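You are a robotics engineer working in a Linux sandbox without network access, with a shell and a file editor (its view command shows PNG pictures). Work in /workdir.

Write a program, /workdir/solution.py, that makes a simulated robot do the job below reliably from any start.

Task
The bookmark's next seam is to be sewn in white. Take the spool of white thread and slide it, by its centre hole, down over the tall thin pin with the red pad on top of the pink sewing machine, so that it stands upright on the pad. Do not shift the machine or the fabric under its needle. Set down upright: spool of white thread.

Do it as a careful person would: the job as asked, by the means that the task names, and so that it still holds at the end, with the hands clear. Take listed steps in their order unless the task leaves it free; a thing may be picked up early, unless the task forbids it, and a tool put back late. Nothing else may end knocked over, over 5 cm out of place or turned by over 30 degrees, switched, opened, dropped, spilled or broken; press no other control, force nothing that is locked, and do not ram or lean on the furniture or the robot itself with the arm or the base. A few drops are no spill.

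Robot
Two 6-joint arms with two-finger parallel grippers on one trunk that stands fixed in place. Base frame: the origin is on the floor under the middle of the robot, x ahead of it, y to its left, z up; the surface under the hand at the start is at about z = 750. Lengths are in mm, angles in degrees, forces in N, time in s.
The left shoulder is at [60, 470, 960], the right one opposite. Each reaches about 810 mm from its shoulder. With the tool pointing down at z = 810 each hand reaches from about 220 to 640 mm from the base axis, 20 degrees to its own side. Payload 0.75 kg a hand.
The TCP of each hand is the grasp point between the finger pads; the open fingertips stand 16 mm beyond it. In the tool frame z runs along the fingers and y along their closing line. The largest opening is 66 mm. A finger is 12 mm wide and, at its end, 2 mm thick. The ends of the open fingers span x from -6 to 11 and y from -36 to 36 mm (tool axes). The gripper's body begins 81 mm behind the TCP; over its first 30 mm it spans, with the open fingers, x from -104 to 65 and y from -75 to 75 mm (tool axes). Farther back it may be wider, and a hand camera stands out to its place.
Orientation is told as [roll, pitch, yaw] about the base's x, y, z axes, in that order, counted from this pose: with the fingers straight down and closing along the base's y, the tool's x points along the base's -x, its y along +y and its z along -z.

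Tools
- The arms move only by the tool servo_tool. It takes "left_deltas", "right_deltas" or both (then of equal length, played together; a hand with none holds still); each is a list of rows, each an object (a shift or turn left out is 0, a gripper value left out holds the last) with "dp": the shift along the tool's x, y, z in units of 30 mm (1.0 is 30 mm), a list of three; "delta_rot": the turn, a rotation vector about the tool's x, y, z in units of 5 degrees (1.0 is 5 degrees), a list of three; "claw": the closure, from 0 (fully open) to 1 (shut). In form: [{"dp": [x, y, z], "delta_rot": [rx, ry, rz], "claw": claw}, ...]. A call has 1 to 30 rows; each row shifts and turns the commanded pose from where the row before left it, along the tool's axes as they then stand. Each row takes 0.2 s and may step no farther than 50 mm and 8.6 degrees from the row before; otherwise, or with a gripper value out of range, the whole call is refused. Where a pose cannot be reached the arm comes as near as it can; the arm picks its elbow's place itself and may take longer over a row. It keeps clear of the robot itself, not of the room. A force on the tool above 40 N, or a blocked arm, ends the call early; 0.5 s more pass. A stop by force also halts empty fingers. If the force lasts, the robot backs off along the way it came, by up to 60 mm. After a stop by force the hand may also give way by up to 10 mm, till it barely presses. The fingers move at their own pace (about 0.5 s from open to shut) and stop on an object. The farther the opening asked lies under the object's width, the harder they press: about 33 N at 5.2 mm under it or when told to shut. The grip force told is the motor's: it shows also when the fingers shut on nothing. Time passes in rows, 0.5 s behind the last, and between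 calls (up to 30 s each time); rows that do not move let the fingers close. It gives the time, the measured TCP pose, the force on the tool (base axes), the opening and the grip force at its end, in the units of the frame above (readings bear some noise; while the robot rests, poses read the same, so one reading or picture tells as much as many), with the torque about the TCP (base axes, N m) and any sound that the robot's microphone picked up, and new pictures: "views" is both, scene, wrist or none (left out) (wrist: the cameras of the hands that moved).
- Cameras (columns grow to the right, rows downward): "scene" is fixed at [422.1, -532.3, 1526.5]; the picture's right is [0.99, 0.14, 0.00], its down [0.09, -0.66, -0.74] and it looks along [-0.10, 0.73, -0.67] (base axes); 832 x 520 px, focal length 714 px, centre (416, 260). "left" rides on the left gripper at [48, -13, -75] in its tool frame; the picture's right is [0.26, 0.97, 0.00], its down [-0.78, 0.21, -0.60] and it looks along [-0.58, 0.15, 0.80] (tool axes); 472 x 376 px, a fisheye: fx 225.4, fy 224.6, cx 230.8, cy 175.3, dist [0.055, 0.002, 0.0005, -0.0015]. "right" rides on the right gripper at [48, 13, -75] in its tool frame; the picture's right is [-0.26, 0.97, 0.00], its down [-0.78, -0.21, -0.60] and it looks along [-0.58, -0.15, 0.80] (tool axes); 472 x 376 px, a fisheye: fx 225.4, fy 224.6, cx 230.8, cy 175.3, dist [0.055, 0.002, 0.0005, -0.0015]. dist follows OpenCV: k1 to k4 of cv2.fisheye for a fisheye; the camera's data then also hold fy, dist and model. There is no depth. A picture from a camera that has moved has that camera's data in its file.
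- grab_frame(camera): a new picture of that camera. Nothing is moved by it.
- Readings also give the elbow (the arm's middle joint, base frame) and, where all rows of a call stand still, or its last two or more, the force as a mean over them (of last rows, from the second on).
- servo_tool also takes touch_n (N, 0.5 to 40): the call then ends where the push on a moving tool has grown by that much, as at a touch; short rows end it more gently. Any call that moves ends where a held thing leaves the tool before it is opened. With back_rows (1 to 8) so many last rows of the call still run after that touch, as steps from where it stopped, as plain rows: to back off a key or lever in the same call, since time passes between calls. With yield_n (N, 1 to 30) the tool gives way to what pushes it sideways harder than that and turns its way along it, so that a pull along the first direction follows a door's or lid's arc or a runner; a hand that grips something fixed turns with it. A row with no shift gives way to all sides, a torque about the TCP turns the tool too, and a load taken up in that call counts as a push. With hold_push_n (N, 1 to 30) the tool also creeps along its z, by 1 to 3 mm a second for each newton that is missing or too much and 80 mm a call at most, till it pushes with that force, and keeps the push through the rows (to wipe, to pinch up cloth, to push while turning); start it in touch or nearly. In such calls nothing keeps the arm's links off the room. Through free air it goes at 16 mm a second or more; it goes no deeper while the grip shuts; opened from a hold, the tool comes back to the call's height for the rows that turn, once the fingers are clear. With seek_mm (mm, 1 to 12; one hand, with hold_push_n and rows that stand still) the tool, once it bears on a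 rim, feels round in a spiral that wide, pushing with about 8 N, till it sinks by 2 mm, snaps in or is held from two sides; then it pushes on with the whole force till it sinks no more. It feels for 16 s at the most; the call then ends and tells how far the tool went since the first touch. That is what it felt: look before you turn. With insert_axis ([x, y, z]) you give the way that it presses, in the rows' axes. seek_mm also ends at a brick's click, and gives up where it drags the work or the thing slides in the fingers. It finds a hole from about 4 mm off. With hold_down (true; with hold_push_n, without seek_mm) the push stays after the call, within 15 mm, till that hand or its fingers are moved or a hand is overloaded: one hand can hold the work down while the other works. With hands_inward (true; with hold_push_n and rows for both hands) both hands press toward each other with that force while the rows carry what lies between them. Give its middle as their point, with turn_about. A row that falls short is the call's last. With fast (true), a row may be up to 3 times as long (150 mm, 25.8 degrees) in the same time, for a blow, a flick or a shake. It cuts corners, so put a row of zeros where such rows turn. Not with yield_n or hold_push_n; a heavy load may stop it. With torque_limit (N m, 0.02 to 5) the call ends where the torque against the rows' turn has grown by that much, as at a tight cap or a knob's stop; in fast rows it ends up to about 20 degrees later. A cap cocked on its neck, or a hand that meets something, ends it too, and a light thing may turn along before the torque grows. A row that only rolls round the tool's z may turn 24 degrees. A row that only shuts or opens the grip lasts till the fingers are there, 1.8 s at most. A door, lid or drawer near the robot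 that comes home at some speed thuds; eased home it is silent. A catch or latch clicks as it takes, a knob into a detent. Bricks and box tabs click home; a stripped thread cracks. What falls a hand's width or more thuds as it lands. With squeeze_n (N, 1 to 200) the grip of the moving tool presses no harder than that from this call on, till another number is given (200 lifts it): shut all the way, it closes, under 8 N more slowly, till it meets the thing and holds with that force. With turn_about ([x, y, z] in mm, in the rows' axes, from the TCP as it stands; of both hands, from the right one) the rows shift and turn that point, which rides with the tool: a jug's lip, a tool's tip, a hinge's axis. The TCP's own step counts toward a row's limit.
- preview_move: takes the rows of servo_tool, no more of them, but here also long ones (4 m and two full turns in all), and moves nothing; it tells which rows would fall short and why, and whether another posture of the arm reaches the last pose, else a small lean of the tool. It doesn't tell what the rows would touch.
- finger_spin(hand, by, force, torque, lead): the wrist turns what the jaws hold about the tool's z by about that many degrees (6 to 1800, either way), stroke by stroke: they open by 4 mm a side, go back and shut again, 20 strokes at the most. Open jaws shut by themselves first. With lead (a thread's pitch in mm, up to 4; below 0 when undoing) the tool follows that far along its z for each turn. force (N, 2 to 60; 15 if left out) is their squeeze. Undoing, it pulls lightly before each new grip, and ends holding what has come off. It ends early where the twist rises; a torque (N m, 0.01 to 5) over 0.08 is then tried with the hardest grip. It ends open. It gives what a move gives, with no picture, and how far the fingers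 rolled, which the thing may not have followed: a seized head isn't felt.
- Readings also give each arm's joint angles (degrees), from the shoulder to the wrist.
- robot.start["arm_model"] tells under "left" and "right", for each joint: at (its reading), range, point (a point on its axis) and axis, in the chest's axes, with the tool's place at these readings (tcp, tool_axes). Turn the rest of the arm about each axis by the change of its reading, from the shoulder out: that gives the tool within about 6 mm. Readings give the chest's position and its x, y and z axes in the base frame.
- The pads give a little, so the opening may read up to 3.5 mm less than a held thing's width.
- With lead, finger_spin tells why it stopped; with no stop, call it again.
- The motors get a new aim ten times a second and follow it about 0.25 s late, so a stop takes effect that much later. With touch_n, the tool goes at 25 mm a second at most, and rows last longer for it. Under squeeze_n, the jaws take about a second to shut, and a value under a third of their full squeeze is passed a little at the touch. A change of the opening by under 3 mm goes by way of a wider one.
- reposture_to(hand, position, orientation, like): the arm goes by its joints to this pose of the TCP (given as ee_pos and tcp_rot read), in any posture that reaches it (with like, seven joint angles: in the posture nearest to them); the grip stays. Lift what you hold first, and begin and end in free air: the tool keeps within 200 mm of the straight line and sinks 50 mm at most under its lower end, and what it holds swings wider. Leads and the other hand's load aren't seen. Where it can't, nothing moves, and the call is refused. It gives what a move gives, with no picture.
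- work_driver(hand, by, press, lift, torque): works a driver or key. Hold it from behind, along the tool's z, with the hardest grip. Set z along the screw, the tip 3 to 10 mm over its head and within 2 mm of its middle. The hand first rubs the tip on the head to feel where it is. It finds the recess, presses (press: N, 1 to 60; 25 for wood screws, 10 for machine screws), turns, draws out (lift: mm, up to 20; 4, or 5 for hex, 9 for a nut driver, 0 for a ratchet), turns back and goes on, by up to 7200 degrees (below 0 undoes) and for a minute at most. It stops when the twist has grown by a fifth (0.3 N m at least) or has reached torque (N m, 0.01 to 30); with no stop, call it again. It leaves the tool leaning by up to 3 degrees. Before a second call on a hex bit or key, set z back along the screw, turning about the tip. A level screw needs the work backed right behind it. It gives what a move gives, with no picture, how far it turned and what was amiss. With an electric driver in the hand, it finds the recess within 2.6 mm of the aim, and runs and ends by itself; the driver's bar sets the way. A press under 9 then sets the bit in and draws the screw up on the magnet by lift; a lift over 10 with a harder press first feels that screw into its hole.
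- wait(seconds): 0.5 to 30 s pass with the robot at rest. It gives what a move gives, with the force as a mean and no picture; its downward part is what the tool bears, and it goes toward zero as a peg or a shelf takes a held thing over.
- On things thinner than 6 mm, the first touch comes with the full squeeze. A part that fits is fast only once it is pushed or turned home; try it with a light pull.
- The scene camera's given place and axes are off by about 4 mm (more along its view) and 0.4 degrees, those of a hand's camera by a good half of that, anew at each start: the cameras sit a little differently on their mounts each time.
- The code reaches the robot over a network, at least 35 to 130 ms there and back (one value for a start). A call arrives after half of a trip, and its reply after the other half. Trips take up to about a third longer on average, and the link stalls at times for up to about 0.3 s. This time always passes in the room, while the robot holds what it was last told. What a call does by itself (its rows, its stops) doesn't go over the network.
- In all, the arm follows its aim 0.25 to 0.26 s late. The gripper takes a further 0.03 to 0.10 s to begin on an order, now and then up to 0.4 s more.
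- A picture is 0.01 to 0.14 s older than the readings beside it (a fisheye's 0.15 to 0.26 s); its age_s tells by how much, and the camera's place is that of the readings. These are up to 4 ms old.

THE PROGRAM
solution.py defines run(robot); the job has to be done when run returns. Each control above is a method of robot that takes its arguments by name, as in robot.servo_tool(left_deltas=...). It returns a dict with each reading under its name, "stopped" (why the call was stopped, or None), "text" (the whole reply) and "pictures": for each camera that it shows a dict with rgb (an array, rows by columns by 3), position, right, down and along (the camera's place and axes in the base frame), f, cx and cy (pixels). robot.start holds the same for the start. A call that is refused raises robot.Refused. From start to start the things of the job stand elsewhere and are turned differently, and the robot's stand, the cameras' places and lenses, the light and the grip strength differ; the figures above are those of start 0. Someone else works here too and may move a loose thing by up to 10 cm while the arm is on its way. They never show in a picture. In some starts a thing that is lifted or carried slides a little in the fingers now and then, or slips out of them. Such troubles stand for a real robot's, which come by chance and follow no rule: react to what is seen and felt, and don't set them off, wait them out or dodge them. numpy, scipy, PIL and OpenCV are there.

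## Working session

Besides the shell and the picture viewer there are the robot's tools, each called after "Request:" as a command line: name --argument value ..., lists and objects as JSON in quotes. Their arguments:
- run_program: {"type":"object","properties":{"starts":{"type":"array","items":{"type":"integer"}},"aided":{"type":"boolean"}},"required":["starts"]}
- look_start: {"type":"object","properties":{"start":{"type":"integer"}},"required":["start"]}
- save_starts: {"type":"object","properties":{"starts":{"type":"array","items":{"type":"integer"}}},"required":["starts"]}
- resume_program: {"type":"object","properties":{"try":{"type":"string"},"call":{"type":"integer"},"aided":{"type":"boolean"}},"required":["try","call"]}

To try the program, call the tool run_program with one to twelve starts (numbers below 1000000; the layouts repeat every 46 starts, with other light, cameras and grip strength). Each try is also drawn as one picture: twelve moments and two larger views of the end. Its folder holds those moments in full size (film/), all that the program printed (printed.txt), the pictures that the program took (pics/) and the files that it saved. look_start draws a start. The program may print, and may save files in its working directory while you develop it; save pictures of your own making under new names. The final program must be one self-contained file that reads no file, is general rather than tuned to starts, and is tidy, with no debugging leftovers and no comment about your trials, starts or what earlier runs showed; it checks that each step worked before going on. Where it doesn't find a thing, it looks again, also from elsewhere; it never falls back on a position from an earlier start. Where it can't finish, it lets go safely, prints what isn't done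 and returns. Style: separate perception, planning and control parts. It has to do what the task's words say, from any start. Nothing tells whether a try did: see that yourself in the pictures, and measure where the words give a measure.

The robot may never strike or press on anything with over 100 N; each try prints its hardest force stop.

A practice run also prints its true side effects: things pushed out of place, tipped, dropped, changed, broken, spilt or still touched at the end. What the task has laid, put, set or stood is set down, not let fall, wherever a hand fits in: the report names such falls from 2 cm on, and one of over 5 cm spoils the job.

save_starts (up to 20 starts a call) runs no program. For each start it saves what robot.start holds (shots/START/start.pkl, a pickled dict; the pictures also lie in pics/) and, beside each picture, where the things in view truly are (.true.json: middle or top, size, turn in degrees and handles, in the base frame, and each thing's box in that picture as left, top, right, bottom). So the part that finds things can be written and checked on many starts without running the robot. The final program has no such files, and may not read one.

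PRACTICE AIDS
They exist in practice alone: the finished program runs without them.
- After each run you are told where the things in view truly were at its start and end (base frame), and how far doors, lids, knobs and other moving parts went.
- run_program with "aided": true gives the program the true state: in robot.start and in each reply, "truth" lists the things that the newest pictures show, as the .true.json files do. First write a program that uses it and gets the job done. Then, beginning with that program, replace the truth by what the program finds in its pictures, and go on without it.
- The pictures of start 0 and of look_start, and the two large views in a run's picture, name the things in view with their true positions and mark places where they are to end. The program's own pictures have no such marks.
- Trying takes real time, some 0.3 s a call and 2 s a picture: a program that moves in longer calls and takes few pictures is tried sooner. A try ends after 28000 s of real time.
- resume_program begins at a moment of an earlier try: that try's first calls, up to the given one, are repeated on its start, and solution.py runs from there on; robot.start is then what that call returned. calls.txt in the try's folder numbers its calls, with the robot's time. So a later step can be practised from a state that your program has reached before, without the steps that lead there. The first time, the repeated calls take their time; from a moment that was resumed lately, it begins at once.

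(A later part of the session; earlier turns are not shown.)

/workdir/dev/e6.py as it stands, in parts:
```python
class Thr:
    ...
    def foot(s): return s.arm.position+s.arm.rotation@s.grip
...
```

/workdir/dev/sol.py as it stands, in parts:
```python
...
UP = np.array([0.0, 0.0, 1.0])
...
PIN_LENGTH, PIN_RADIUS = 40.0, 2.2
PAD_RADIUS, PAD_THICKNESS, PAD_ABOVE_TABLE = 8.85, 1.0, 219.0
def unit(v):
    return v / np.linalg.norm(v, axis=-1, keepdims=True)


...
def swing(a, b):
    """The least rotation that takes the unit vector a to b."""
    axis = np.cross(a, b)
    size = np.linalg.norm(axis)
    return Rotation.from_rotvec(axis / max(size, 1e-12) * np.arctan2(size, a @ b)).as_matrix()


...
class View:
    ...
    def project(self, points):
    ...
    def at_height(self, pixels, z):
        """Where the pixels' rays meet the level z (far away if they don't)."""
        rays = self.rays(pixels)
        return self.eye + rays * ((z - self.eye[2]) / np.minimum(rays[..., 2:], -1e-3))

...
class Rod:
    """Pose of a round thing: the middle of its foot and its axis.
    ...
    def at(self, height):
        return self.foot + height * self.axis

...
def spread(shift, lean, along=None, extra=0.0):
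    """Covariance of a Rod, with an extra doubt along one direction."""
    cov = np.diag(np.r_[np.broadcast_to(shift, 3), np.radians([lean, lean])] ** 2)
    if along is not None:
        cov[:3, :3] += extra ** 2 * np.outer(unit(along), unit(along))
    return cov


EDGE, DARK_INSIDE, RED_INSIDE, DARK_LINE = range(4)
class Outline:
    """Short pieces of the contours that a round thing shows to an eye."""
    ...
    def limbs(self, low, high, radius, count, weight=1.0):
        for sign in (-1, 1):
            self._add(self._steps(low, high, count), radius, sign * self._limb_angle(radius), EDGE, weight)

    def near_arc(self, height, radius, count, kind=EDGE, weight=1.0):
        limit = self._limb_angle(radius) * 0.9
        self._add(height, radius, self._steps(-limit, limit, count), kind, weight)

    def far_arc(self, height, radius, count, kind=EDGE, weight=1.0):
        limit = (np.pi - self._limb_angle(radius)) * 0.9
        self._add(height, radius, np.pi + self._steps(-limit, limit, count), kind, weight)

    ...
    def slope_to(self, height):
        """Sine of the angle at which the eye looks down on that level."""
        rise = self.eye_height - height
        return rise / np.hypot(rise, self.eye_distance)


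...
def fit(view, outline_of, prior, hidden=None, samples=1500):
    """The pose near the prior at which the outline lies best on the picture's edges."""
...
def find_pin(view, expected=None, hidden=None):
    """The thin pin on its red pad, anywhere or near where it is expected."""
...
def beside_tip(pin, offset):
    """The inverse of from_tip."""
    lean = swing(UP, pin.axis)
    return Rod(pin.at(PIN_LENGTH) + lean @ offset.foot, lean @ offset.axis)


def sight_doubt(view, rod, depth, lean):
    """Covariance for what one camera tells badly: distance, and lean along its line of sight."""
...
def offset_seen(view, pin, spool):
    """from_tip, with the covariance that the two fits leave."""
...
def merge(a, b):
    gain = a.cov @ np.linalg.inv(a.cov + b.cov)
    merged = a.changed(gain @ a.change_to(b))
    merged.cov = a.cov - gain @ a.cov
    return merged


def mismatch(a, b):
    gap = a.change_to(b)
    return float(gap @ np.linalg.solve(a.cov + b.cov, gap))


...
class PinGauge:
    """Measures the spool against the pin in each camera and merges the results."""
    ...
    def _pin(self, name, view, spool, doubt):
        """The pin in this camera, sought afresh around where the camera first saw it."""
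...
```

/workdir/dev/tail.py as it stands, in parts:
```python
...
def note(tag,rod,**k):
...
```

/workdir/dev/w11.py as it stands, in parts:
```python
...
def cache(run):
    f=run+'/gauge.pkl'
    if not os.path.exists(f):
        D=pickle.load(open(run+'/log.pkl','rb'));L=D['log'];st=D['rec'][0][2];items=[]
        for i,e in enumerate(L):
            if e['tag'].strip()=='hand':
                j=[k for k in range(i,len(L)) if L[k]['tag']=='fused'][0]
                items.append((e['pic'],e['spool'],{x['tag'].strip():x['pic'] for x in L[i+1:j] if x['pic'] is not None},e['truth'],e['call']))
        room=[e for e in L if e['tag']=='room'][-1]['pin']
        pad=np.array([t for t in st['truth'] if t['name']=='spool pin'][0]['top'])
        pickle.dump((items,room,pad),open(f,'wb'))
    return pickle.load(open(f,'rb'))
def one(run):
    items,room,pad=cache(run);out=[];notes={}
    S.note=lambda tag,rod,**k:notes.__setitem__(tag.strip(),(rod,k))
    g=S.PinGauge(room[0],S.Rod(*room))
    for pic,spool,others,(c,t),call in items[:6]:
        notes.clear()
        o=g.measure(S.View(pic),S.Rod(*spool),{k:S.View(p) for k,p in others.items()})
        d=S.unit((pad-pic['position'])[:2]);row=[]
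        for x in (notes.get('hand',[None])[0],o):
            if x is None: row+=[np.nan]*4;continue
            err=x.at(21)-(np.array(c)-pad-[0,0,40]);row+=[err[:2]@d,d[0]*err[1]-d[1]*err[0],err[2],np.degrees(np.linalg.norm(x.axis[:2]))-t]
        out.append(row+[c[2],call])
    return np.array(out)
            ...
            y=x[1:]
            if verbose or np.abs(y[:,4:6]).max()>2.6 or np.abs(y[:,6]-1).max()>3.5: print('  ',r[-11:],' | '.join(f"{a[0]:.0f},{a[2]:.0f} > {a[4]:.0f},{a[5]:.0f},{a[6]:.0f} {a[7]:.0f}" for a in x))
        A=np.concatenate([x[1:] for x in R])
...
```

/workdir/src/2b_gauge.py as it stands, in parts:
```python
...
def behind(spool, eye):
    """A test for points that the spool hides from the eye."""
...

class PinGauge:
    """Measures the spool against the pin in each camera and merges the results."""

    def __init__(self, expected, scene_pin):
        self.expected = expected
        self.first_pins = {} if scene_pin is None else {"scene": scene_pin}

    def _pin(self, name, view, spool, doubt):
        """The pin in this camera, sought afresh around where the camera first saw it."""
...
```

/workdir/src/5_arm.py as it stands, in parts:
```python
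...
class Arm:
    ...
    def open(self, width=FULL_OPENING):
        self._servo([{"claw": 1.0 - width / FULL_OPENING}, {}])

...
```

```bash
cd /workdir/dev && cat > va.py <<'EOF'
def pin_outline(rod, view):
    o = Outline(rod, view.eye)
    o.limbs(3.0, PIN_LENGTH, PIN_RADIUS, 8, LIMBW)
    o.far_arc(0.0, PAD_RADIUS, 7, RED_INSIDE)
    o.near_arc(-PAD_THICKNESS, PAD_RADIUS, 7, RED_INSIDE)
    o.near_arc(PIN_LENGTH, PIN_RADIUS, TIPN, weight=TIPW)
    if o.slope_to(PIN_LENGTH) > 0.15:
        o.far_arc(PIN_LENGTH, PIN_RADIUS, TIPN, weight=TIPW)
    return o
def _measure(self, hand_view, spool, other_views):
        pin = self._pin("hand", hand_view, spool, spread(2.5, 1.2, self.expected-hand_view.eye, DEPTH))
        if pin is None:
            return None
        offset = offset_seen(hand_view, pin, spool)
        note("  hand", offset, pin=pin, spool=spool, view=hand_view)  #DBG
        for name, view in other_views.items():
            first = self.first_pins.get(name)
            pin = self._pin(name, view, first and beside_tip(first, offset), spread(0.6, 0.25))
            if pin is None:
                continue
            guess = beside_tip(pin, offset)
            guess.cov = 2.0 * offset.cov + sight_doubt(view, guess, 0.015, 1.5) + spread(0.5, 0.5)
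            spool = fit(view, spool_outline, guess)
            seen = offset_seen(view, pin, spool)
            if spool.quality > 0.25 and mismatch(offset, seen) < 30.0:
                offset = merge(offset, seen)
        return offset
PinGauge.measure=_measure
EOF
time python w11.py 011,012,013,014 "LIMBW=1;TIPW=1;TIPN=2;DEPTH=7;exec(open('va.py').read())" "LIMBW=0.7;TIPW=2;TIPN=2;DEPTH=7;exec(open('va.py').read())" "LIMBW=0.7;TIPW=1.5;TIPN=3;DEPTH=7;exec(open('va.py').read())"
```

```text
== LIMBW=1;TIPW=1;TIPN=2;DEPTH=7;exec(open('va.py').read())
   011_start35 -5,1 > -5,-0,-2 7 | -2,2 > 2,-0,1 1 | -9,7 > 1,-1,5 -1 | -2,2 > 2,-1,1 -1 | -2,1 > 1,-1,1 -2
   012_start42 -2,1 > 2,1,1 -0 | -8,7 > 3,1,3 3 | -9,5 > 0,0,1 -2 | -5,5 > 1,-0,2 -1 | -5,5 > 0,1,2 -0 | 0,-0 > 0,0,1 -1
   013_start10 -2,2 > 2,-1,6 -1 | -5,4 > 1,1,3 -3 | -12,7 > 2,2,5 -1 | 0,-0 > 1,0,1 -2 | 1,-0 > 0,0,1 -2 | -0,0 > 0,1,2 -1
   013_start15 -4,1 > 2,0,1 1 | -16,9 > -16,1,9 1 | -3,1 > -0,-1,-0 0 | -0,-0 > 0,1,-0 1 | 0,-1 > -0,0,0 -0
   013_start26 -2,13 > -2,-3,13 3 | -3,9 > -3,-1,10 0 | -6,11 > 2,-1,10 -1 | 1,3 > 0,-1,2 1 | 1,3 > -1,-3,2 -0 | -1,2 > -1,-0,-0 1
   013_start27 -3,1 > -0,-0,1 -1 | -10,5 > -0,-1,3 -1 | -17,12 > -26,0,14 -1 | -0,1 > 1,-1,2 -1 | -1,0 > 0,-1,1 -1 | 0,0 > -0,-0,-0 -1
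   013_start33 -5,1 > 1,0,2 -0 | -12,4 > 1,-2,2 0 | -9,7 > 0,-0,7 -1 | -1,0 > 0,-1,1 -1 | 0,-0 > 0,0,1 -1
   014_start67 -2,2 > -1,2,1 -1 | -3,-0 > -3,-1,-0 -2 | -3,2 > -0,1,2 -1 | -1,-0 > 0,-1,2 -2 | -1,1 > 0,-1,2 -1 | 1,-1 > -0,0,-0 0
   014_start69 -2,1 > 1,-1,2 -0 | -12,8 > -0,-1,6 -1 | 0,-1 > 1,1,1 -1 | -0,0 > 0,1,1 -1 | 1,-0 > -0,0,1 -1
   014_start74 -3,-1 > 0,-0,2 0 | -14,8 > 3,-2,5 -3 | -1,-0 > 0,-0,1 -1 | -0,-0 > 0,-0,0 1 | -0,-0 > -0,-1,1 -1
   014_start77 -2,9 > -2,-3,9 0 | -7,10 > -0,0,9 -2 | -11,13 > -1,-1,11 -3 | 8,-2 > -0,-0,1 0 | -1,2 > -1,-1,0 1 | -2,3 > -1,-2,1 0
   above 77 mean [-3.71 -0.17  3.27 -0.9  -0.1   0.02  2.61 -0.7 ] sd [4.71 1.12 3.19 1.82 3.65 0.85 2.7  1.19]
   on 48 mean [-0.2  -0.11  0.62 -0.02  0.2  -0.06  0.95 -0.4 ] sd [0.83 1.04 0.9  1.53 0.55 0.81 0.8  0.88]
== LIMBW=0.7;TIPW=2;TIPN=2;DEPTH=7;exec(open('va.py').read())
   013_start10 21,7 > 20,-1,8 6 | 18,-3 > 13,1,0 -5 | 13,-0 > 12,1,1 -9 | 18,-3 > 12,1,-1 -1 | 16,-3 > 12,2,-4 -2 | 12,-1 > 14,2,1 1
   013_start12 -5,4 > -0,1,2 -1 | -3,2 > 1,1,5 -0 | -4,4 > -0,-0,3 -1 | -3,2 > -0,-0,3 -0 | -1,1 > 0,-1,2 -0 | -0,0 > 1,0,1 -0
   013_start14 -4,4 > -1,3,4 -2 | -4,4 > 0,-1,3 -1 | -6,4 > 2,3,3 -1 | 2,2 > 0,-1,3 -2 | 0,1 > -0,0,3 -1 | -1,0 > -0,0,2 -1
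   013_start33 -8,7 > 1,0,6 4 | -6,2 > 1,-1,2 -2 | -5,6 > 0,-1,6 -2 | -1,1 > 0,-1,1 -2 | -1,0 > 0,0,1 -1
   014_start69 -2,1 > 1,-1,2 -0 | -9,7 > -0,-1,5 -1 | 0,2 > 0,1,1 -1 | -0,0 > 0,1,1 -1 | 1,-0 > -0,0,1 -1
   above 77 mean [-1.33 -0.08  1.98 -1.01  0.88  0.03  1.73 -0.76] sd [5.07 1.18 2.21 1.87 2.4  0.88 1.31 1.44]
   on 48 mean [ 0.41 -0.    0.44 -0.16  0.71  0.03  0.8  -0.34] sd [2.98 1.01 0.96 1.51 2.54 0.73 1.03 0.88]
== LIMBW=0.7;TIPW=1.5;TIPN=3;DEPTH=7;exec(open('va.py').read())
   /011_start5 -3,15 > 3,7,16 0 | 2,0 > 1,1,1 0 | 5,8 > 6,1,7 2 | 1,4 > 2,1,2 0 | 0,3 > 1,1,1 0
   012_start42 -2,1 > 2,2,9 1 | -6,4 > 2,1,2 -2 | -9,4 > 9,-0,-0 -1 | -5,5 > 2,-0,7 -4 | -8,7 > 1,1,7 -3 | 0,-0 > 2,1,-0 -1
   013_start10 21,8 > 20,-1,9 6 | 18,-3 > 13,1,-2 -2 | 14,-1 > 12,1,1 -8 | 16,-2 > 12,1,-1 -1 | 16,-3 > 14,2,-3 4 | 13,-2 > 0,1,-1 -2
   013_start12 -5,3 > -0,0,2 -2 | -3,2 > 1,1,5 -0 | -4,3 > -0,0,3 -1 | -2,2 > -0,-0,2 -0 | -1,1 > 0,-1,2 -0 | -0,0 > 1,0,1 -0
   013_start27 -3,2 > -1,-0,1 -1 | -9,7 > -9,0,7 -3 | -4,2 > -0,-2,2 -0 | -0,1 > 0,-1,2 -1 | -1,0 > -0,-1,1 -1 | 0,0 > -0,-0,-0 -1
   013_start33 -8,7 > 1,-0,6 4 | -7,2 > 1,-1,2 -2 | -5,6 > 1,-1,5 -2 | -1,1 > 0,-1,1 -1 | -0,0 > 0,0,1 -1
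   014_start66 -1,7 > 3,-2,6 0 | 2,1 > 1,-1,2 -0 | 7,-1 > 1,0,3 -0 | 0,5 > 1,-1,5 -2 | -1,1 > 0,1,2 -0 | 0,3 > 1,0,2 -0
   014_start74 -3,-2 > 0,0,1 -1 | -12,8 > 3,-2,5 -3 | -0,-0 > 0,-0,1 -1 | -0,-0 > 0,-0,0 0 | -0,-0 > -0,-1,1 -1
   above 77 mean [-1.21 -0.05  1.91 -1.13  1.03  0.07  1.84 -0.73] sd [4.86 1.06 2.25 1.85 2.87 0.81 1.72 1.53]
   on 48 mean [ 0.41  0.04  0.47 -0.27  0.53  0.05  0.83 -0.46] sd [3.   0.95 1.   1.7  2.01 0.7  1.   1.17]
real	3m42.163s
user	6m2.563s
sys	0m10.307s
```

```bash
cd /workdir/dev && cat > va.py <<'EOF'
def pin_outline(rod, view):
    o = Outline(rod, view.eye)
    o.limbs(3.0, PIN_LENGTH, LIMBR, 8, LIMBW)
    o.far_arc(0.0, PAD_RADIUS, 7, RED_INSIDE)
    o.near_arc(-PAD_THICKNESS, PAD_RADIUS, 7, RED_INSIDE)
    o.near_arc(PIN_LENGTH, PIN_RADIUS, 2, weight=TIPW)
    if o.slope_to(PIN_LENGTH) > 0.15:
        o.far_arc(PIN_LENGTH, PIN_RADIUS, 2, weight=TIPW)
    return o
def _measure(self, hand_view, spool, other_views):
        pin = self._pin("hand", hand_view, spool, spread(2.5, 1.2, self.expected-hand_view.eye, DEPTH))
        if pin is None:
            return None
        held=spool
        offset = offset_seen(hand_view, pin, spool)
        if offset.foot[2] > -3.0:
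            level = unit((pin.foot - hand_view.eye) * [1, 1, 0])
            offset.cov = offset.cov + spread([0, 0, DZ], 0.0, unit(pin.at(PIN_LENGTH) - hand_view.eye), DR)
        note("  hand", offset, pin=pin, spool=spool, view=hand_view)  #DBG
        for name, view in sorted(other_views.items()):
            first = self.first_pins.get(name)
            pin = self._pin(name, view, first and beside_tip(first, offset), spread(0.6, 0.25))
            if pin is None:
                continue
            guess = beside_tip(pin, offset)
            guess.cov = K * offset.cov + sight_doubt(view, guess, 0.015, 1.5) + spread(0.5, 0.5)
            spool = fit(view, spool_outline, guess)
            seen = offset_seen(view, pin, spool)
            if spool.quality > 0.25 and mismatch(offset, seen) < 30.0:
                offset = merge(offset, seen)
        if FEED:
            first=self.first_pins["hand"]
            self.first_pins["hand"]=Rod(held.foot-swing(UP,first.axis)@offset.foot-PIN_LENGTH*first.axis,first.axis)
        return offset
PinGauge.measure=_measure
EOF
B="LIMBW=1;TIPW=1;LIMBR=2.2;DEPTH=0;DZ=2.5;DR=5;K=1.5;FEED=0"
time python w11.py 011,012,013,014 "$B;exec(open('va.py').read())" "$B;FEED=1;exec(open('va.py').read())" "$B;FEED=1;LIMBR=2.0;exec(open('va.py').read())" "$B;FEED=1;LIMBR=2.0;LIMBW=0.7;TIPW=1.3;exec(open('va.py').read())"
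```

```text
== LIMBW=1;TIPW=1;LIMBR=2.2;DEPTH=0;DZ=2.5;DR=5;K=1.5;FEED=0;exec(open('va.py').read())
   /011_start5 -3,5 > 26,4,-6 -1 | -2,1 > 1,1,-4 4 | -2,2 > -1,1,2 3 | -0,3 > 2,1,3 0 | -0,1 > 2,0,0 0
   013_start26 -2,13 > 2,-2,3 0 | -4,9 > 3,-1,4 -1 | -5,10 > 3,-1,4 -1 | -1,5 > 3,-2,4 -1 | -1,5 > 4,-2,4 -2 | -5,5 > -0,-1,1 2
   014_start75 -4,12 > 1,-0,3 -1 | -1,9 > 3,-1,6 -3 | -4,5 > -0,1,1 1 | -1,6 > 2,0,5 -1 | -2,5 > 0,0,-0 0 | -2,5 > 2,0,0 2
   above 77 mean [-2.71 -0.2   2.84 -0.97  0.59 -0.16  1.61 -0.74] sd [2.2  1.21 2.3  1.99 0.97 0.93 1.49 1.48]
   on 48 mean [-0.87 -0.12  1.31 -0.24  0.33 -0.08  1.19 -0.48] sd [1.08 1.13 1.34 1.66 0.74 0.77 0.85 0.93]
== LIMBW=1;TIPW=1;LIMBR=2.2;DEPTH=0;DZ=2.5;DR=5;K=1.5;FEED=0;FEED=1;exec(open('va.py').read())
   /011_start5 -3,5 > 26,4,-6 -1 | 15,-4 > 24,-4,-4 -3 | 15,-6 > 22,-2,-11 -4 | 2,-2 > 2,1,2 2 | 1,0 > 2,0,-1 -0
   013_start26 -2,13 > 2,-2,3 0 | 2,3 > 3,-1,4 -1 | 6,-1 > -0,0,0 1 | 1,2 > -0,-0,1 1 | 1,2 > -0,0,1 0 | -1,2 > -0,-0,0 1
   013_start30 -3,0 > -4,-4,1 5 | -1,0 > 2,0,1 1 | 1,1 > 3,1,0 -0 | -1,-1 > 1,-1,-0 -0 | 0,1 > 1,-1,1 -1 | 1,-0 > 1,-0,-0 -0
   013_start33 -5,1 > 1,0,2 -0 | -7,3 > 1,-2,2 -2 | -1,4 > 1,-3,2 -2 | -1,0 > 0,-1,1 -2 | 0,-1 > 0,-0,-0 -1
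   014_start75 -4,12 > 1,-0,3 -1 | 0,4 > 2,-1,5 -2 | -2,3 > -0,1,1 1 | 1,3 > -1,1,-0 1 | -1,3 > 0,0,-0 1 | 1,2 > 2,0,-1 1
   above 77 mean [-0.17 -0.21  1.17 -0.86  1.13 -0.2   1.25 -0.83] sd [3.43 1.15 1.65 1.62 3.67 0.99 1.99 1.31]
   on 48 mean [-0.17 -0.06  0.55 -0.05  0.24  0.    0.92 -0.46] sd [0.74 0.87 0.78 1.49 0.57 0.61 0.78 0.87]
== LIMBW=1;TIPW=1;LIMBR=2.2;DEPTH=0;DZ=2.5;DR=5;K=1.5;FEED=0;FEED=1;LIMBR=2.0;exec(open('va.py').read()
   /011_start5 -1,2 > 26,4,-6 -1 | 18,1 > 19,-1,-1 -0 | 11,-4 > 25,-1,-13 -5 | 16,-10 > 24,-3,-11 -1 | 1,-1 > 2,0,-0 -0
   013_start26 -2,1 > 4,-2,4 1 | -1,2 > 3,-1,5 1 | -3,2 > 3,-1,3 0 | -0,0 > 3,-1,4 1 | 1,0 > 3,-1,3 -1 | -0,0 > -0,-0,1 2
   014_start75 -3,13 > 1,-0,3 -1 | 2,4 > 1,-1,2 -1 | -1,3 > 1,1,1 -1 | 3,2 > 1,1,2 -0 | -0,2 > 2,-0,1 -1 | 1,2 > 3,0,1 -1
   above 77 mean [ 0.38 -0.38  0.86 -0.64  1.8  -0.36  1.43 -1.05] sd [3.6  0.85 1.79 1.78 4.35 0.79 2.46 1.04]
   on 48 mean [-0.01 -0.23  0.32  0.1   0.57 -0.21  1.03 -0.55] sd [0.78 1.   0.78 1.51 0.75 0.74 0.8  0.98]
== LIMBW=1;TIPW=1;LIMBR=2.2;DEPTH=0;DZ=2.5;DR=5;K=1.5;FEED=0;FEED=1;LIMBR=2.0;LIMBW=0.7;TIPW=1.3;exec(o
   /011_start5 -2,6 > -2,6,1 4 | -0,1 > 1,1,-4 4 | 6,-1 > 25,-1,-13 -4 | 17,-10 > 25,-3,-11 -1 | 23,-13 > 21,-4,-12 -4
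   013_start12 -4,3 > -1,0,2 -2 | -2,1 > 1,1,5 -0 | -3,3 > -1,-0,1 -1 | -2,1 > 0,-0,3 0 | -1,1 > 1,-0,1 -0 | 0,0 > 1,0,1 -0
   013_start26 -2,1 > 4,-2,4 1 | -0,2 > 3,-1,4 1 | -2,2 > 3,-1,3 1 | -0,0 > 3,-1,4 1 | 1,0 > 0,-0,1 0 | -0,0 > -0,-0,1 1
   014_start75 -3,13 > 1,-0,3 -1 | 2,4 > 1,-1,2 -1 | -2,3 > 1,1,1 -0 | 3,2 > 1,0,2 -0 | -0,3 > 1,-0,0 -1 | 1,2 > 3,0,1 -0
   above 77 mean [ 0.42 -0.32  0.88 -0.85  1.57 -0.31  1.29 -1.03] sd [2.81 0.87 1.89 1.79 3.9  0.8  2.57 1.36]
   on 48 mean [ 0.41 -0.38  0.17  0.03  0.9  -0.28  0.67 -0.66] sd [3.3  1.1  2.03 1.59 3.01 0.88 2.01 1.06]
real	4m56.786s
user	7m59.561s
sys	0m11.455s
```

```bash
cd /workdir/dev && cat > va.py <<'EOF'
def pin_outline(rod, view):
    o = Outline(rod, view.eye)
    o.limbs(3.0, PIN_LENGTH, LIMBR if view.dist is not None else LIMBS, 8, LIMBW)
    o.far_arc(0.0, PAD_RADIUS, 7, RED_INSIDE)
    o.near_arc(-PAD_THICKNESS, PAD_RADIUS, 7, RED_INSIDE)
    o.near_arc(PIN_LENGTH, PIN_RADIUS, 2, weight=TIPW)
    if o.slope_to(PIN_LENGTH) > 0.15:
        o.far_arc(PIN_LENGTH, PIN_RADIUS, 2, weight=TIPW)
    return o
def _seen(view,pin,offset):
    guess = beside_tip(pin, offset)
    guess.cov = K * offset.cov + sight_doubt(view, guess, 0.015, 1.5) + spread(0.5, 0.5)
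    spool = fit(view, spool_outline, guess)
    seen = offset_seen(view, pin, spool)
    seen.quality = spool.quality if mismatch(offset, seen) < 30.0 else 0.0
    return seen
def _measure(self, hand_view, spool, other_views):
        pin = self._pin("hand", hand_view, spool, spread(2.5, 1.2))
        if pin is None:
            return None
        offset = offset_seen(hand_view, pin, spool)
        note("  hand", offset, pin=pin, spool=spool, view=hand_view)  #DBG
        first=self.first_pins["hand"]
        others=[]
        for name, view in other_views.items():
            f = self.first_pins.get(name)
            p = self._pin(name, view, f and beside_tip(f, offset), spread(0.6, 0.25))
            if p is not None: others.append((view,p))
        if offset.foot[2] > -3.0 and others:
            loose=Rod(offset.foot,offset.axis,offset.cov + spread([0, 0, DZ], 0.0, pin.at(PIN_LENGTH) - hand_view.eye, DR))
            seens=[_seen(v,p,loose) for v,p in others]
            best=int(np.argmax([s.quality for s in seens]))
            if seens[best].quality>QQ:
                offset=merge(loose,seens[best]);del others[best]
        for v,p in others:
            seen=_seen(v,p,offset)
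            if seen.quality>0.25: offset=merge(offset,seen)
        if FEED:
            self.first_pins["hand"]=Rod(spool.foot-swing(UP,first.axis)@offset.foot-PIN_LENGTH*first.axis,first.axis)
        return offset
PinGauge.measure=_measure
EOF
B="LIMBW=1;TIPW=1;LIMBR=2.2;LIMBS=2.2;DZ=2.5;DR=5;K=1.5;FEED=0;QQ=0.42"
time python w11.py 011,012,013,014 "$B;exec(open('va.py').read())" "$B;FEED=1;exec(open('va.py').read())" "$B;FEED=0;LIMBR=2.0;exec(open('va.py').read())" "$B;FEED=1;LIMBR=2.0;exec(open('va.py').read())"
```

```text
== LIMBW=1;TIPW=1;LIMBR=2.2;LIMBS=2.2;DZ=2.5;DR=5;K=1.5;FEED=0;QQ=0.42;exec(open('va.py').read())
   013_start10 -2,2 > 2,-1,6 -1 | -4,4 > 1,1,5 -1 | 0,3 > 2,0,5 -1 | 0,0 > 1,0,1 -2 | 0,0 > 0,0,1 -2 | -1,1 > 0,1,2 -1
   013_start26 -2,13 > 2,-2,3 0 | -4,9 > 3,-1,4 -1 | -5,10 > 3,-1,4 -1 | -1,5 > 3,-2,4 -1 | -1,5 > -1,-2,4 1 | -5,5 > -3,-2,3 0
   014_start75 -4,12 > 1,-0,3 -1 | -1,9 > 3,-1,6 -3 | -4,5 > -0,1,1 1 | -1,6 > 2,0,5 -1 | -2,5 > 0,0,-0 0 | -2,5 > 4,0,3 -1
   above 77 mean [-2.71 -0.2   2.84 -0.97  0.71 -0.16  1.81 -0.79] sd [2.2  1.21 2.3  1.99 0.91 0.93 1.42 0.97]
   on 48 mean [-0.87 -0.12  1.31 -0.24  0.18 -0.11  1.29 -0.44] sd [1.08 1.13 1.34 1.66 0.87 0.89 0.94 0.93]
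== LIMBW=1;TIPW=1;LIMBR=2.2;LIMBS=2.2;DZ=2.5;DR=5;K=1.5;FEED=0;QQ=0.42;FEED=1;exec(open('va.py').read()
   013_start10 -2,2 > 2,-1,6 -1 | -2,3 > 1,1,5 -2 | 0,2 > 2,0,5 -1 | 0,0 > 1,0,1 -2 | 1,-0 > 0,0,1 -1 | -0,1 > 0,1,2 -1
   013_start26 -2,13 > 2,-2,3 0 | 2,3 > 3,-1,4 -1 | 6,-1 > -0,0,0 1 | 1,2 > -0,-0,1 1 | 1,2 > -1,-3,2 -0 | -1,2 > -1,-0,-0 1
   013_start30 -3,0 > -4,-4,1 5 | -1,0 > 2,0,1 1 | 1,1 > 3,1,0 -1 | -1,-1 > 1,-1,-0 -0 | 0,1 > 1,-1,1 -1 | 1,-0 > 1,0,-0 -0
   013_start33 -5,1 > 1,0,2 -0 | -7,3 > 1,-2,2 -2 | -1,4 > 1,-3,2 -2 | -1,0 > 0,-1,1 -1 | 0,-1 > 0,-0,1 -1
   014_start75 -4,12 > 1,-0,3 -1 | 0,4 > 2,-1,5 -2 | -2,3 > -0,1,1 1 | 1,3 > -1,1,-0 1 | -1,3 > 0,0,-0 1 | 1,2 > 2,0,-1 1
   above 77 mean [-0.78 -0.14  1.41 -0.9   0.61 -0.1   1.63 -0.69] sd [2.22 1.15 1.28 1.62 0.83 0.92 1.38 1.01]
   on 48 mean [-0.16 -0.11  0.56 -0.04  0.2  -0.06  0.94 -0.49] sd [0.76 0.93 0.82 1.51 0.56 0.73 0.78 0.84]
== LIMBW=1;TIPW=1;LIMBR=2.2;LIMBS=2.2;DZ=2.5;DR=5;K=1.5;FEED=0;QQ=0.42;FEED=0;LIMBR=2.0;exec(open('va.p
   012_start13 1,9 > 2,-2,4 -1 | 1,4 > 2,-2,4 -2 | 2,-0 > 1,1,2 -0 | 3,4 > 2,-1,5 2 | 1,2 > 2,-0,3 3 | -0,2 > 1,-1,2 2
   013_start26 -2,1 > 4,-2,4 1 | -1,2 > 3,-1,4 1 | -4,2 > 3,-1,3 0 | -0,1 > 3,-1,4 1 | 0,0 > -0,-3,-1 0 | -0,0 > -0,-0,1 2
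   014_start66 -1,7 > 2,-2,5 -0 | -2,2 > 1,-1,4 -1 | -2,5 > 2,-1,4 -1 | -0,6 > 1,-1,4 -1 | -1,2 > 0,1,2 -1 | -2,5 > 1,-1,5 -0
   014_start75 -3,13 > 1,-0,3 -1 | -0,4 > 1,-1,2 -1 | -3,5 > 1,1,2 -1 | 2,5 > 1,0,2 -1 | -2,4 > 2,0,1 -1 | -1,4 > 3,0,1 -1
   above 77 mean [-1.52 -0.36  1.96 -0.65  1.   -0.3   1.94 -0.82] sd [2.09 0.92 1.73 1.83 0.76 0.8  1.12 0.97]
   on 48 mean [-0.59 -0.3   0.87 -0.09  0.52 -0.28  1.19 -0.55] sd [0.94 1.04 1.17 1.57 0.63 0.82 0.94 1.12]
== LIMBW=1;TIPW=1;LIMBR=2.2;LIMBS=2.2;DZ=2.5;DR=5;K=1.5;FEED=0;QQ=0.42;FEED=1;LIMBR=2.0;exec(open('va.p
   013_start12 -4,3 > -1,0,2 -1 | -2,1 > 1,1,5 -0 | -3,3 > -1,-0,1 -1 | -2,1 > 0,-0,3 0 | -1,1 > 1,-0,2 -0 | 0,0 > 1,-0,1 -0
   013_start26 -2,1 > 4,-2,4 1 | -1,2 > 3,-1,5 1 | -3,2 > 3,-1,3 0 | -0,0 > 3,-1,4 1 | 1,0 > -0,-2,-1 3 | 0,0 > -1,-0,1 2
   014_start64 -3,6 > -1,1,2 -0 | -0,1 > 1,-1,2 -1 | 3,-1 > 0,0,1 -0 | 0,1 > -0,-0,2 -1 | 0,1 > 4,1,-0 1 | 1,-0 > 4,1,-0 2
   014_start75 -3,13 > 1,-0,3 -1 | 2,4 > 1,-1,2 -1 | -2,3 > 1,1,1 -1 | 3,2 > 1,1,2 -0 | -0,2 > 2,0,1 -1 | 1,2 > 3,0,1 -1
   above 77 mean [-0.3  -0.28  1.13 -0.73  0.94 -0.25  1.84 -0.86] sd [2.1  0.87 1.27 1.78 0.75 0.76 1.09 0.92]
   on 48 mean [-0.   -0.28  0.31  0.1   0.63 -0.24  0.92 -0.44] sd [0.8  1.01 0.79 1.53 0.93 0.81 0.89 1.27]
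real	5m50.210s
user	9m1.323s
sys	0m13.558s
```

```bash
cd /workdir && python - <<'EOF'
p='src/2b_gauge.py';s=open(p).read()
old=s[s.index('class PinGauge'):]
new='''def second_sight(view, pin, offset):
    """The offset as another camera has it, sought around the offset known so far."""
    guess = beside_tip(pin, offset)
    guess.cov = 1.5 * offset.cov + sight_doubt(view, guess, 0.015, 1.5) + spread(0.5, 0.5)
    spool = fit(view, spool_outline, guess)
    seen = offset_seen(view, pin, spool)
    seen.quality = spool.quality if mismatch(offset, seen) < 30.0 else 0.0
    note("  scene" if view.dist is None else "  watch", seen, pin=pin, spool=spool, view=view, chi=mismatch(offset, seen))  #DBG
    return seen


class PinGauge:
    """Measures the spool against the pin in each camera and merges the results."""

    def __init__(self, expected, scene_pin):
        self.expected = expected
        self.pins = {} if scene_pin is None else {"scene": scene_pin}
        self.pushed = np.zeros(3)       # how far the fixed camera has the pad off its place of rest

    def _pin(self, name, view, spool, doubt):
        """The pin in this camera, sought afresh around where the camera has had it."""
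        hidden = behind(spool, view.eye) if spool is not None else None
        if name in self.pins:
            known = self.pins[name]
            pin = fit(view, pin_outline, Rod(known.foot, known.axis, doubt), hidden)
            if pin.quality > 0.28:
                return pin
        pin = find_pin(view, self.expected, hidden)
        if pin is not None:
            self.pins.setdefault(name, pin)
        return pin

    def _other_pins(self, views, offset):
        """(view, pin) for those of the cameras at rest that show the pin."""
        found, self.pushed = [], np.zeros(3)
        for name, view in views.items():
            rest = self.pins.get(name)
            doubt = spread(0.6 if offset.foot[2] > 0.0 else 1.2, 0.25)
            pin = self._pin(name, view, rest and beside_tip(rest, offset), doubt)
            note("  pic " + name, None, view=view)  #DBG
            if pin is not None:
                found.append((view, pin))
                if rest is not None and view.dist is None and pin.quality > 0.5:
                    self.pushed = view.at_height(view.project(pin.foot), rest.foot[2]) - rest.foot
        return found

    def measure(self, hand_view, spool, other_views):
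        """The pose from the pin's tip of the spool that the hand's camera shows, or None."""
        pin = self._pin("hand", hand_view, spool, spread(2.5, 1.2))
        if pin is None:
            return None
        offset = offset_seen(hand_view, pin, spool)
        note("  hand", offset, pin=pin, spool=spool, view=hand_view)  #DBG
        others = self._other_pins(other_views, offset)
        if others and offset.foot[2] > -3.0:
            # From up here the hand's camera sees little of the pad: a clear side view tells the distance better.
            doubt = spread([0.0, 0.0, 2.5], 0.0, pin.at(PIN_LENGTH) - hand_view.eye, 5.0)
            loose = Rod(offset.foot, offset.axis, offset.cov + doubt)
            sights = [second_sight(*other, loose) for other in others]
            best = int(np.argmax([seen.quality for seen in sights]))
            if sights[best].quality > 0.42:
                offset = merge(loose, sights[best])
                del others[best]
        for other in others:
            seen = second_sight(*other, offset)
            if seen.quality > 0.25:
                offset = merge(offset, seen)
        axis = self.pins["hand"].axis
        self.pins["hand"] = Rod(spool.foot - swing(UP, axis) @ offset.foot - PIN_LENGTH * axis, axis)
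        note("fused", offset, pushed=self.pushed[:2])  #DBG
        return offset


'''
open(p,'w').write(s.replace(old,new))
p='dev/w11.py';s=open(p).read()
s=s.replace("{x['tag'].strip():x['pic'] for x in L[i+1:j] if x['pic'] is not None}","{x['tag'].split()[-1]:x['pic'] for x in L[i+1:j] if x['pic'] is not None}")
s=s.replace("out.append(row+[c[2],call])","out.append(row+[c[2],call,*g.pushed[:2]])")
s=s.replace('''{a[7]:.0f}" for a in x))''','''{a[7]:.0f}" for a in x) if not verbose else x[:,-2:].round(1).tolist())''')
open(p,'w').write(s)
EOF
cd dev && python w11.py 011,012,013,014 +0
```

```text
== 0
   /011_start0 [[0.2, 0.4], [0.2, 0.4], [0.2, 0.4], [0.2, 0.5], [0.2, 0.5]]
   011_start35 [[-0.1, -0.0], [-0.3, -0.1], [-0.2, -0.1], [-0.4, -0.0], [-0.3, -0.0]]
   011_start42 [[-0.3, -0.3], [-0.4, -0.3], [-0.3, -0.2], [-0.2, -0.1], [-0.6, -0.2], [-0.6, -0.8]]
   /011_start5 [[0.2, 0.5], [0.4, 0.8], [0.3, 0.5], [0.4, 0.9], [0.5, 0.6]]
   012_start13 [[-0.0, 0.0], [-0.1, 0.1], [-0.2, -0.1], [-0.1, 0.0], [-0.1, 0.0], [-0.1, -0.0]]
   012_start42 [[0.0, 0.2], [-0.0, 0.1], [0.1, 0.2], [-0.1, 0.1], [-0.0, 0.2], [-0.1, 0.2]]
   /012_start7 [[-0.1, 0.0], [-0.1, -0.0], [-0.1, -0.0], [-0.0, 0.0], [0.3, -0.0], [-0.5, -0.2]]
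   013_start10 [[0.1, -0.0], [0.3, -0.2], [0.3, 0.0], [0.4, -0.2], [0.4, -0.3], [0.1, -0.4]]
   013_start12 [[0.0, -0.0], [-0.0, -0.0], [0.0, -0.1], [-0.1, -0.0], [0.2, -0.0], [-0.4, 0.3]]
   013_start14 [[0.0, 0.1], [0.0, 0.1], [0.0, 0.1], [-0.0, 0.1], [-0.1, 0.1], [-0.2, 0.0]]
   013_start15 [[-0.0, -0.1], [-0.1, -0.2], [-0.1, -0.0], [-0.1, -0.1], [-0.7, 0.4]]
   013_start16 [[-0.0, -0.0], [-0.1, -0.0], [-0.1, -0.0], [-0.1, -0.1], [0.0, 0.0]]
   013_start26 [[-0.1, 0.0], [0.0, 0.0], [-0.1, 0.2], [-0.0, 0.2], [0.0, 0.2], [0.5, 0.4]]
   013_start27 [[0.0, 0.0], [0.0, 0.0], [0.0, 0.0], [0.0, 0.0], [0.0, 0.0], [0.0, 0.0]]
   013_start30 [[0.0, 0.0], [0.0, 0.0], [0.0, 0.0], [0.0, 0.0], [0.0, 0.0], [0.0, 0.0]]
   013_start33 [[-0.0, 0.1], [0.2, 0.1], [0.2, 0.3], [0.5, 0.3], [0.1, 0.5]]
   /013_start8 [[-0.0, 0.1], [-0.0, 0.0], [-0.1, 0.0], [-0.1, -0.0], [-0.1, -0.0], [-0.1, -0.1]]
   014_start64 [[0.4, 0.1], [0.4, 0.0], [0.4, -0.1], [0.4, 0.1], [0.4, 0.1], [0.2, 0.1]]
   014_start66 [[-0.0, 0.0], [-0.0, -0.1], [-0.0, -0.0], [-0.0, -0.0], [-0.0, -0.0], [-0.0, -0.1]]
   014_start67 [[-0.0, -0.0], [0.0, -0.1], [-0.0, -0.1], [0.0, -0.0], [0.2, -0.0], [0.1, 0.0]]
   014_start68 [[-0.0, -0.0], [-0.1, 0.0], [-0.1, 0.1], [-0.1, 0.1], [0.0, 0.0]]
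   014_start69 [[0.0, -0.1], [-0.0, -0.1], [-0.1, 0.1], [0.0, 0.1], [0.1, 0.1]]
   014_start70 [[0.0, 0.0], [-0.0, 0.1], [0.0, -0.0], [0.0, 0.1], [0.0, 0.1], [0.1, 0.0]]
   014_start71 [[-0.0, 0.0], [0.0, 0.0], [-0.1, 0.0], [-0.2, 0.0], [-0.2, -0.0]]
   014_start74 [[0.1, -0.1], [0.1, -0.2], [0.1, -0.1], [0.1, -0.1], [-0.1, -0.1]]
   014_start75 [[0.0, -0.1], [0.0, -0.1], [-0.0, -0.0], [0.1, -0.1], [0.0, -0.0], [-1.2, 1.3]]
   014_start77 [[-0.0, 0.0], [-0.1, -0.1], [0.0, -0.1], [-0.1, -0.1], [1.3, 0.0], [1.2, 0.0]]
   above 77 mean [-0.78 -0.14  1.41 -0.9   0.61 -0.1   1.63 -0.69] sd [2.22 1.15 1.28 1.62 0.83 0.92 1.38 1.01]
   on 48 mean [-0.16 -0.12  0.56 -0.04  0.19 -0.08  0.85 -0.47] sd [0.75 0.93 0.82 1.51 0.56 0.74 0.76 0.86]
```

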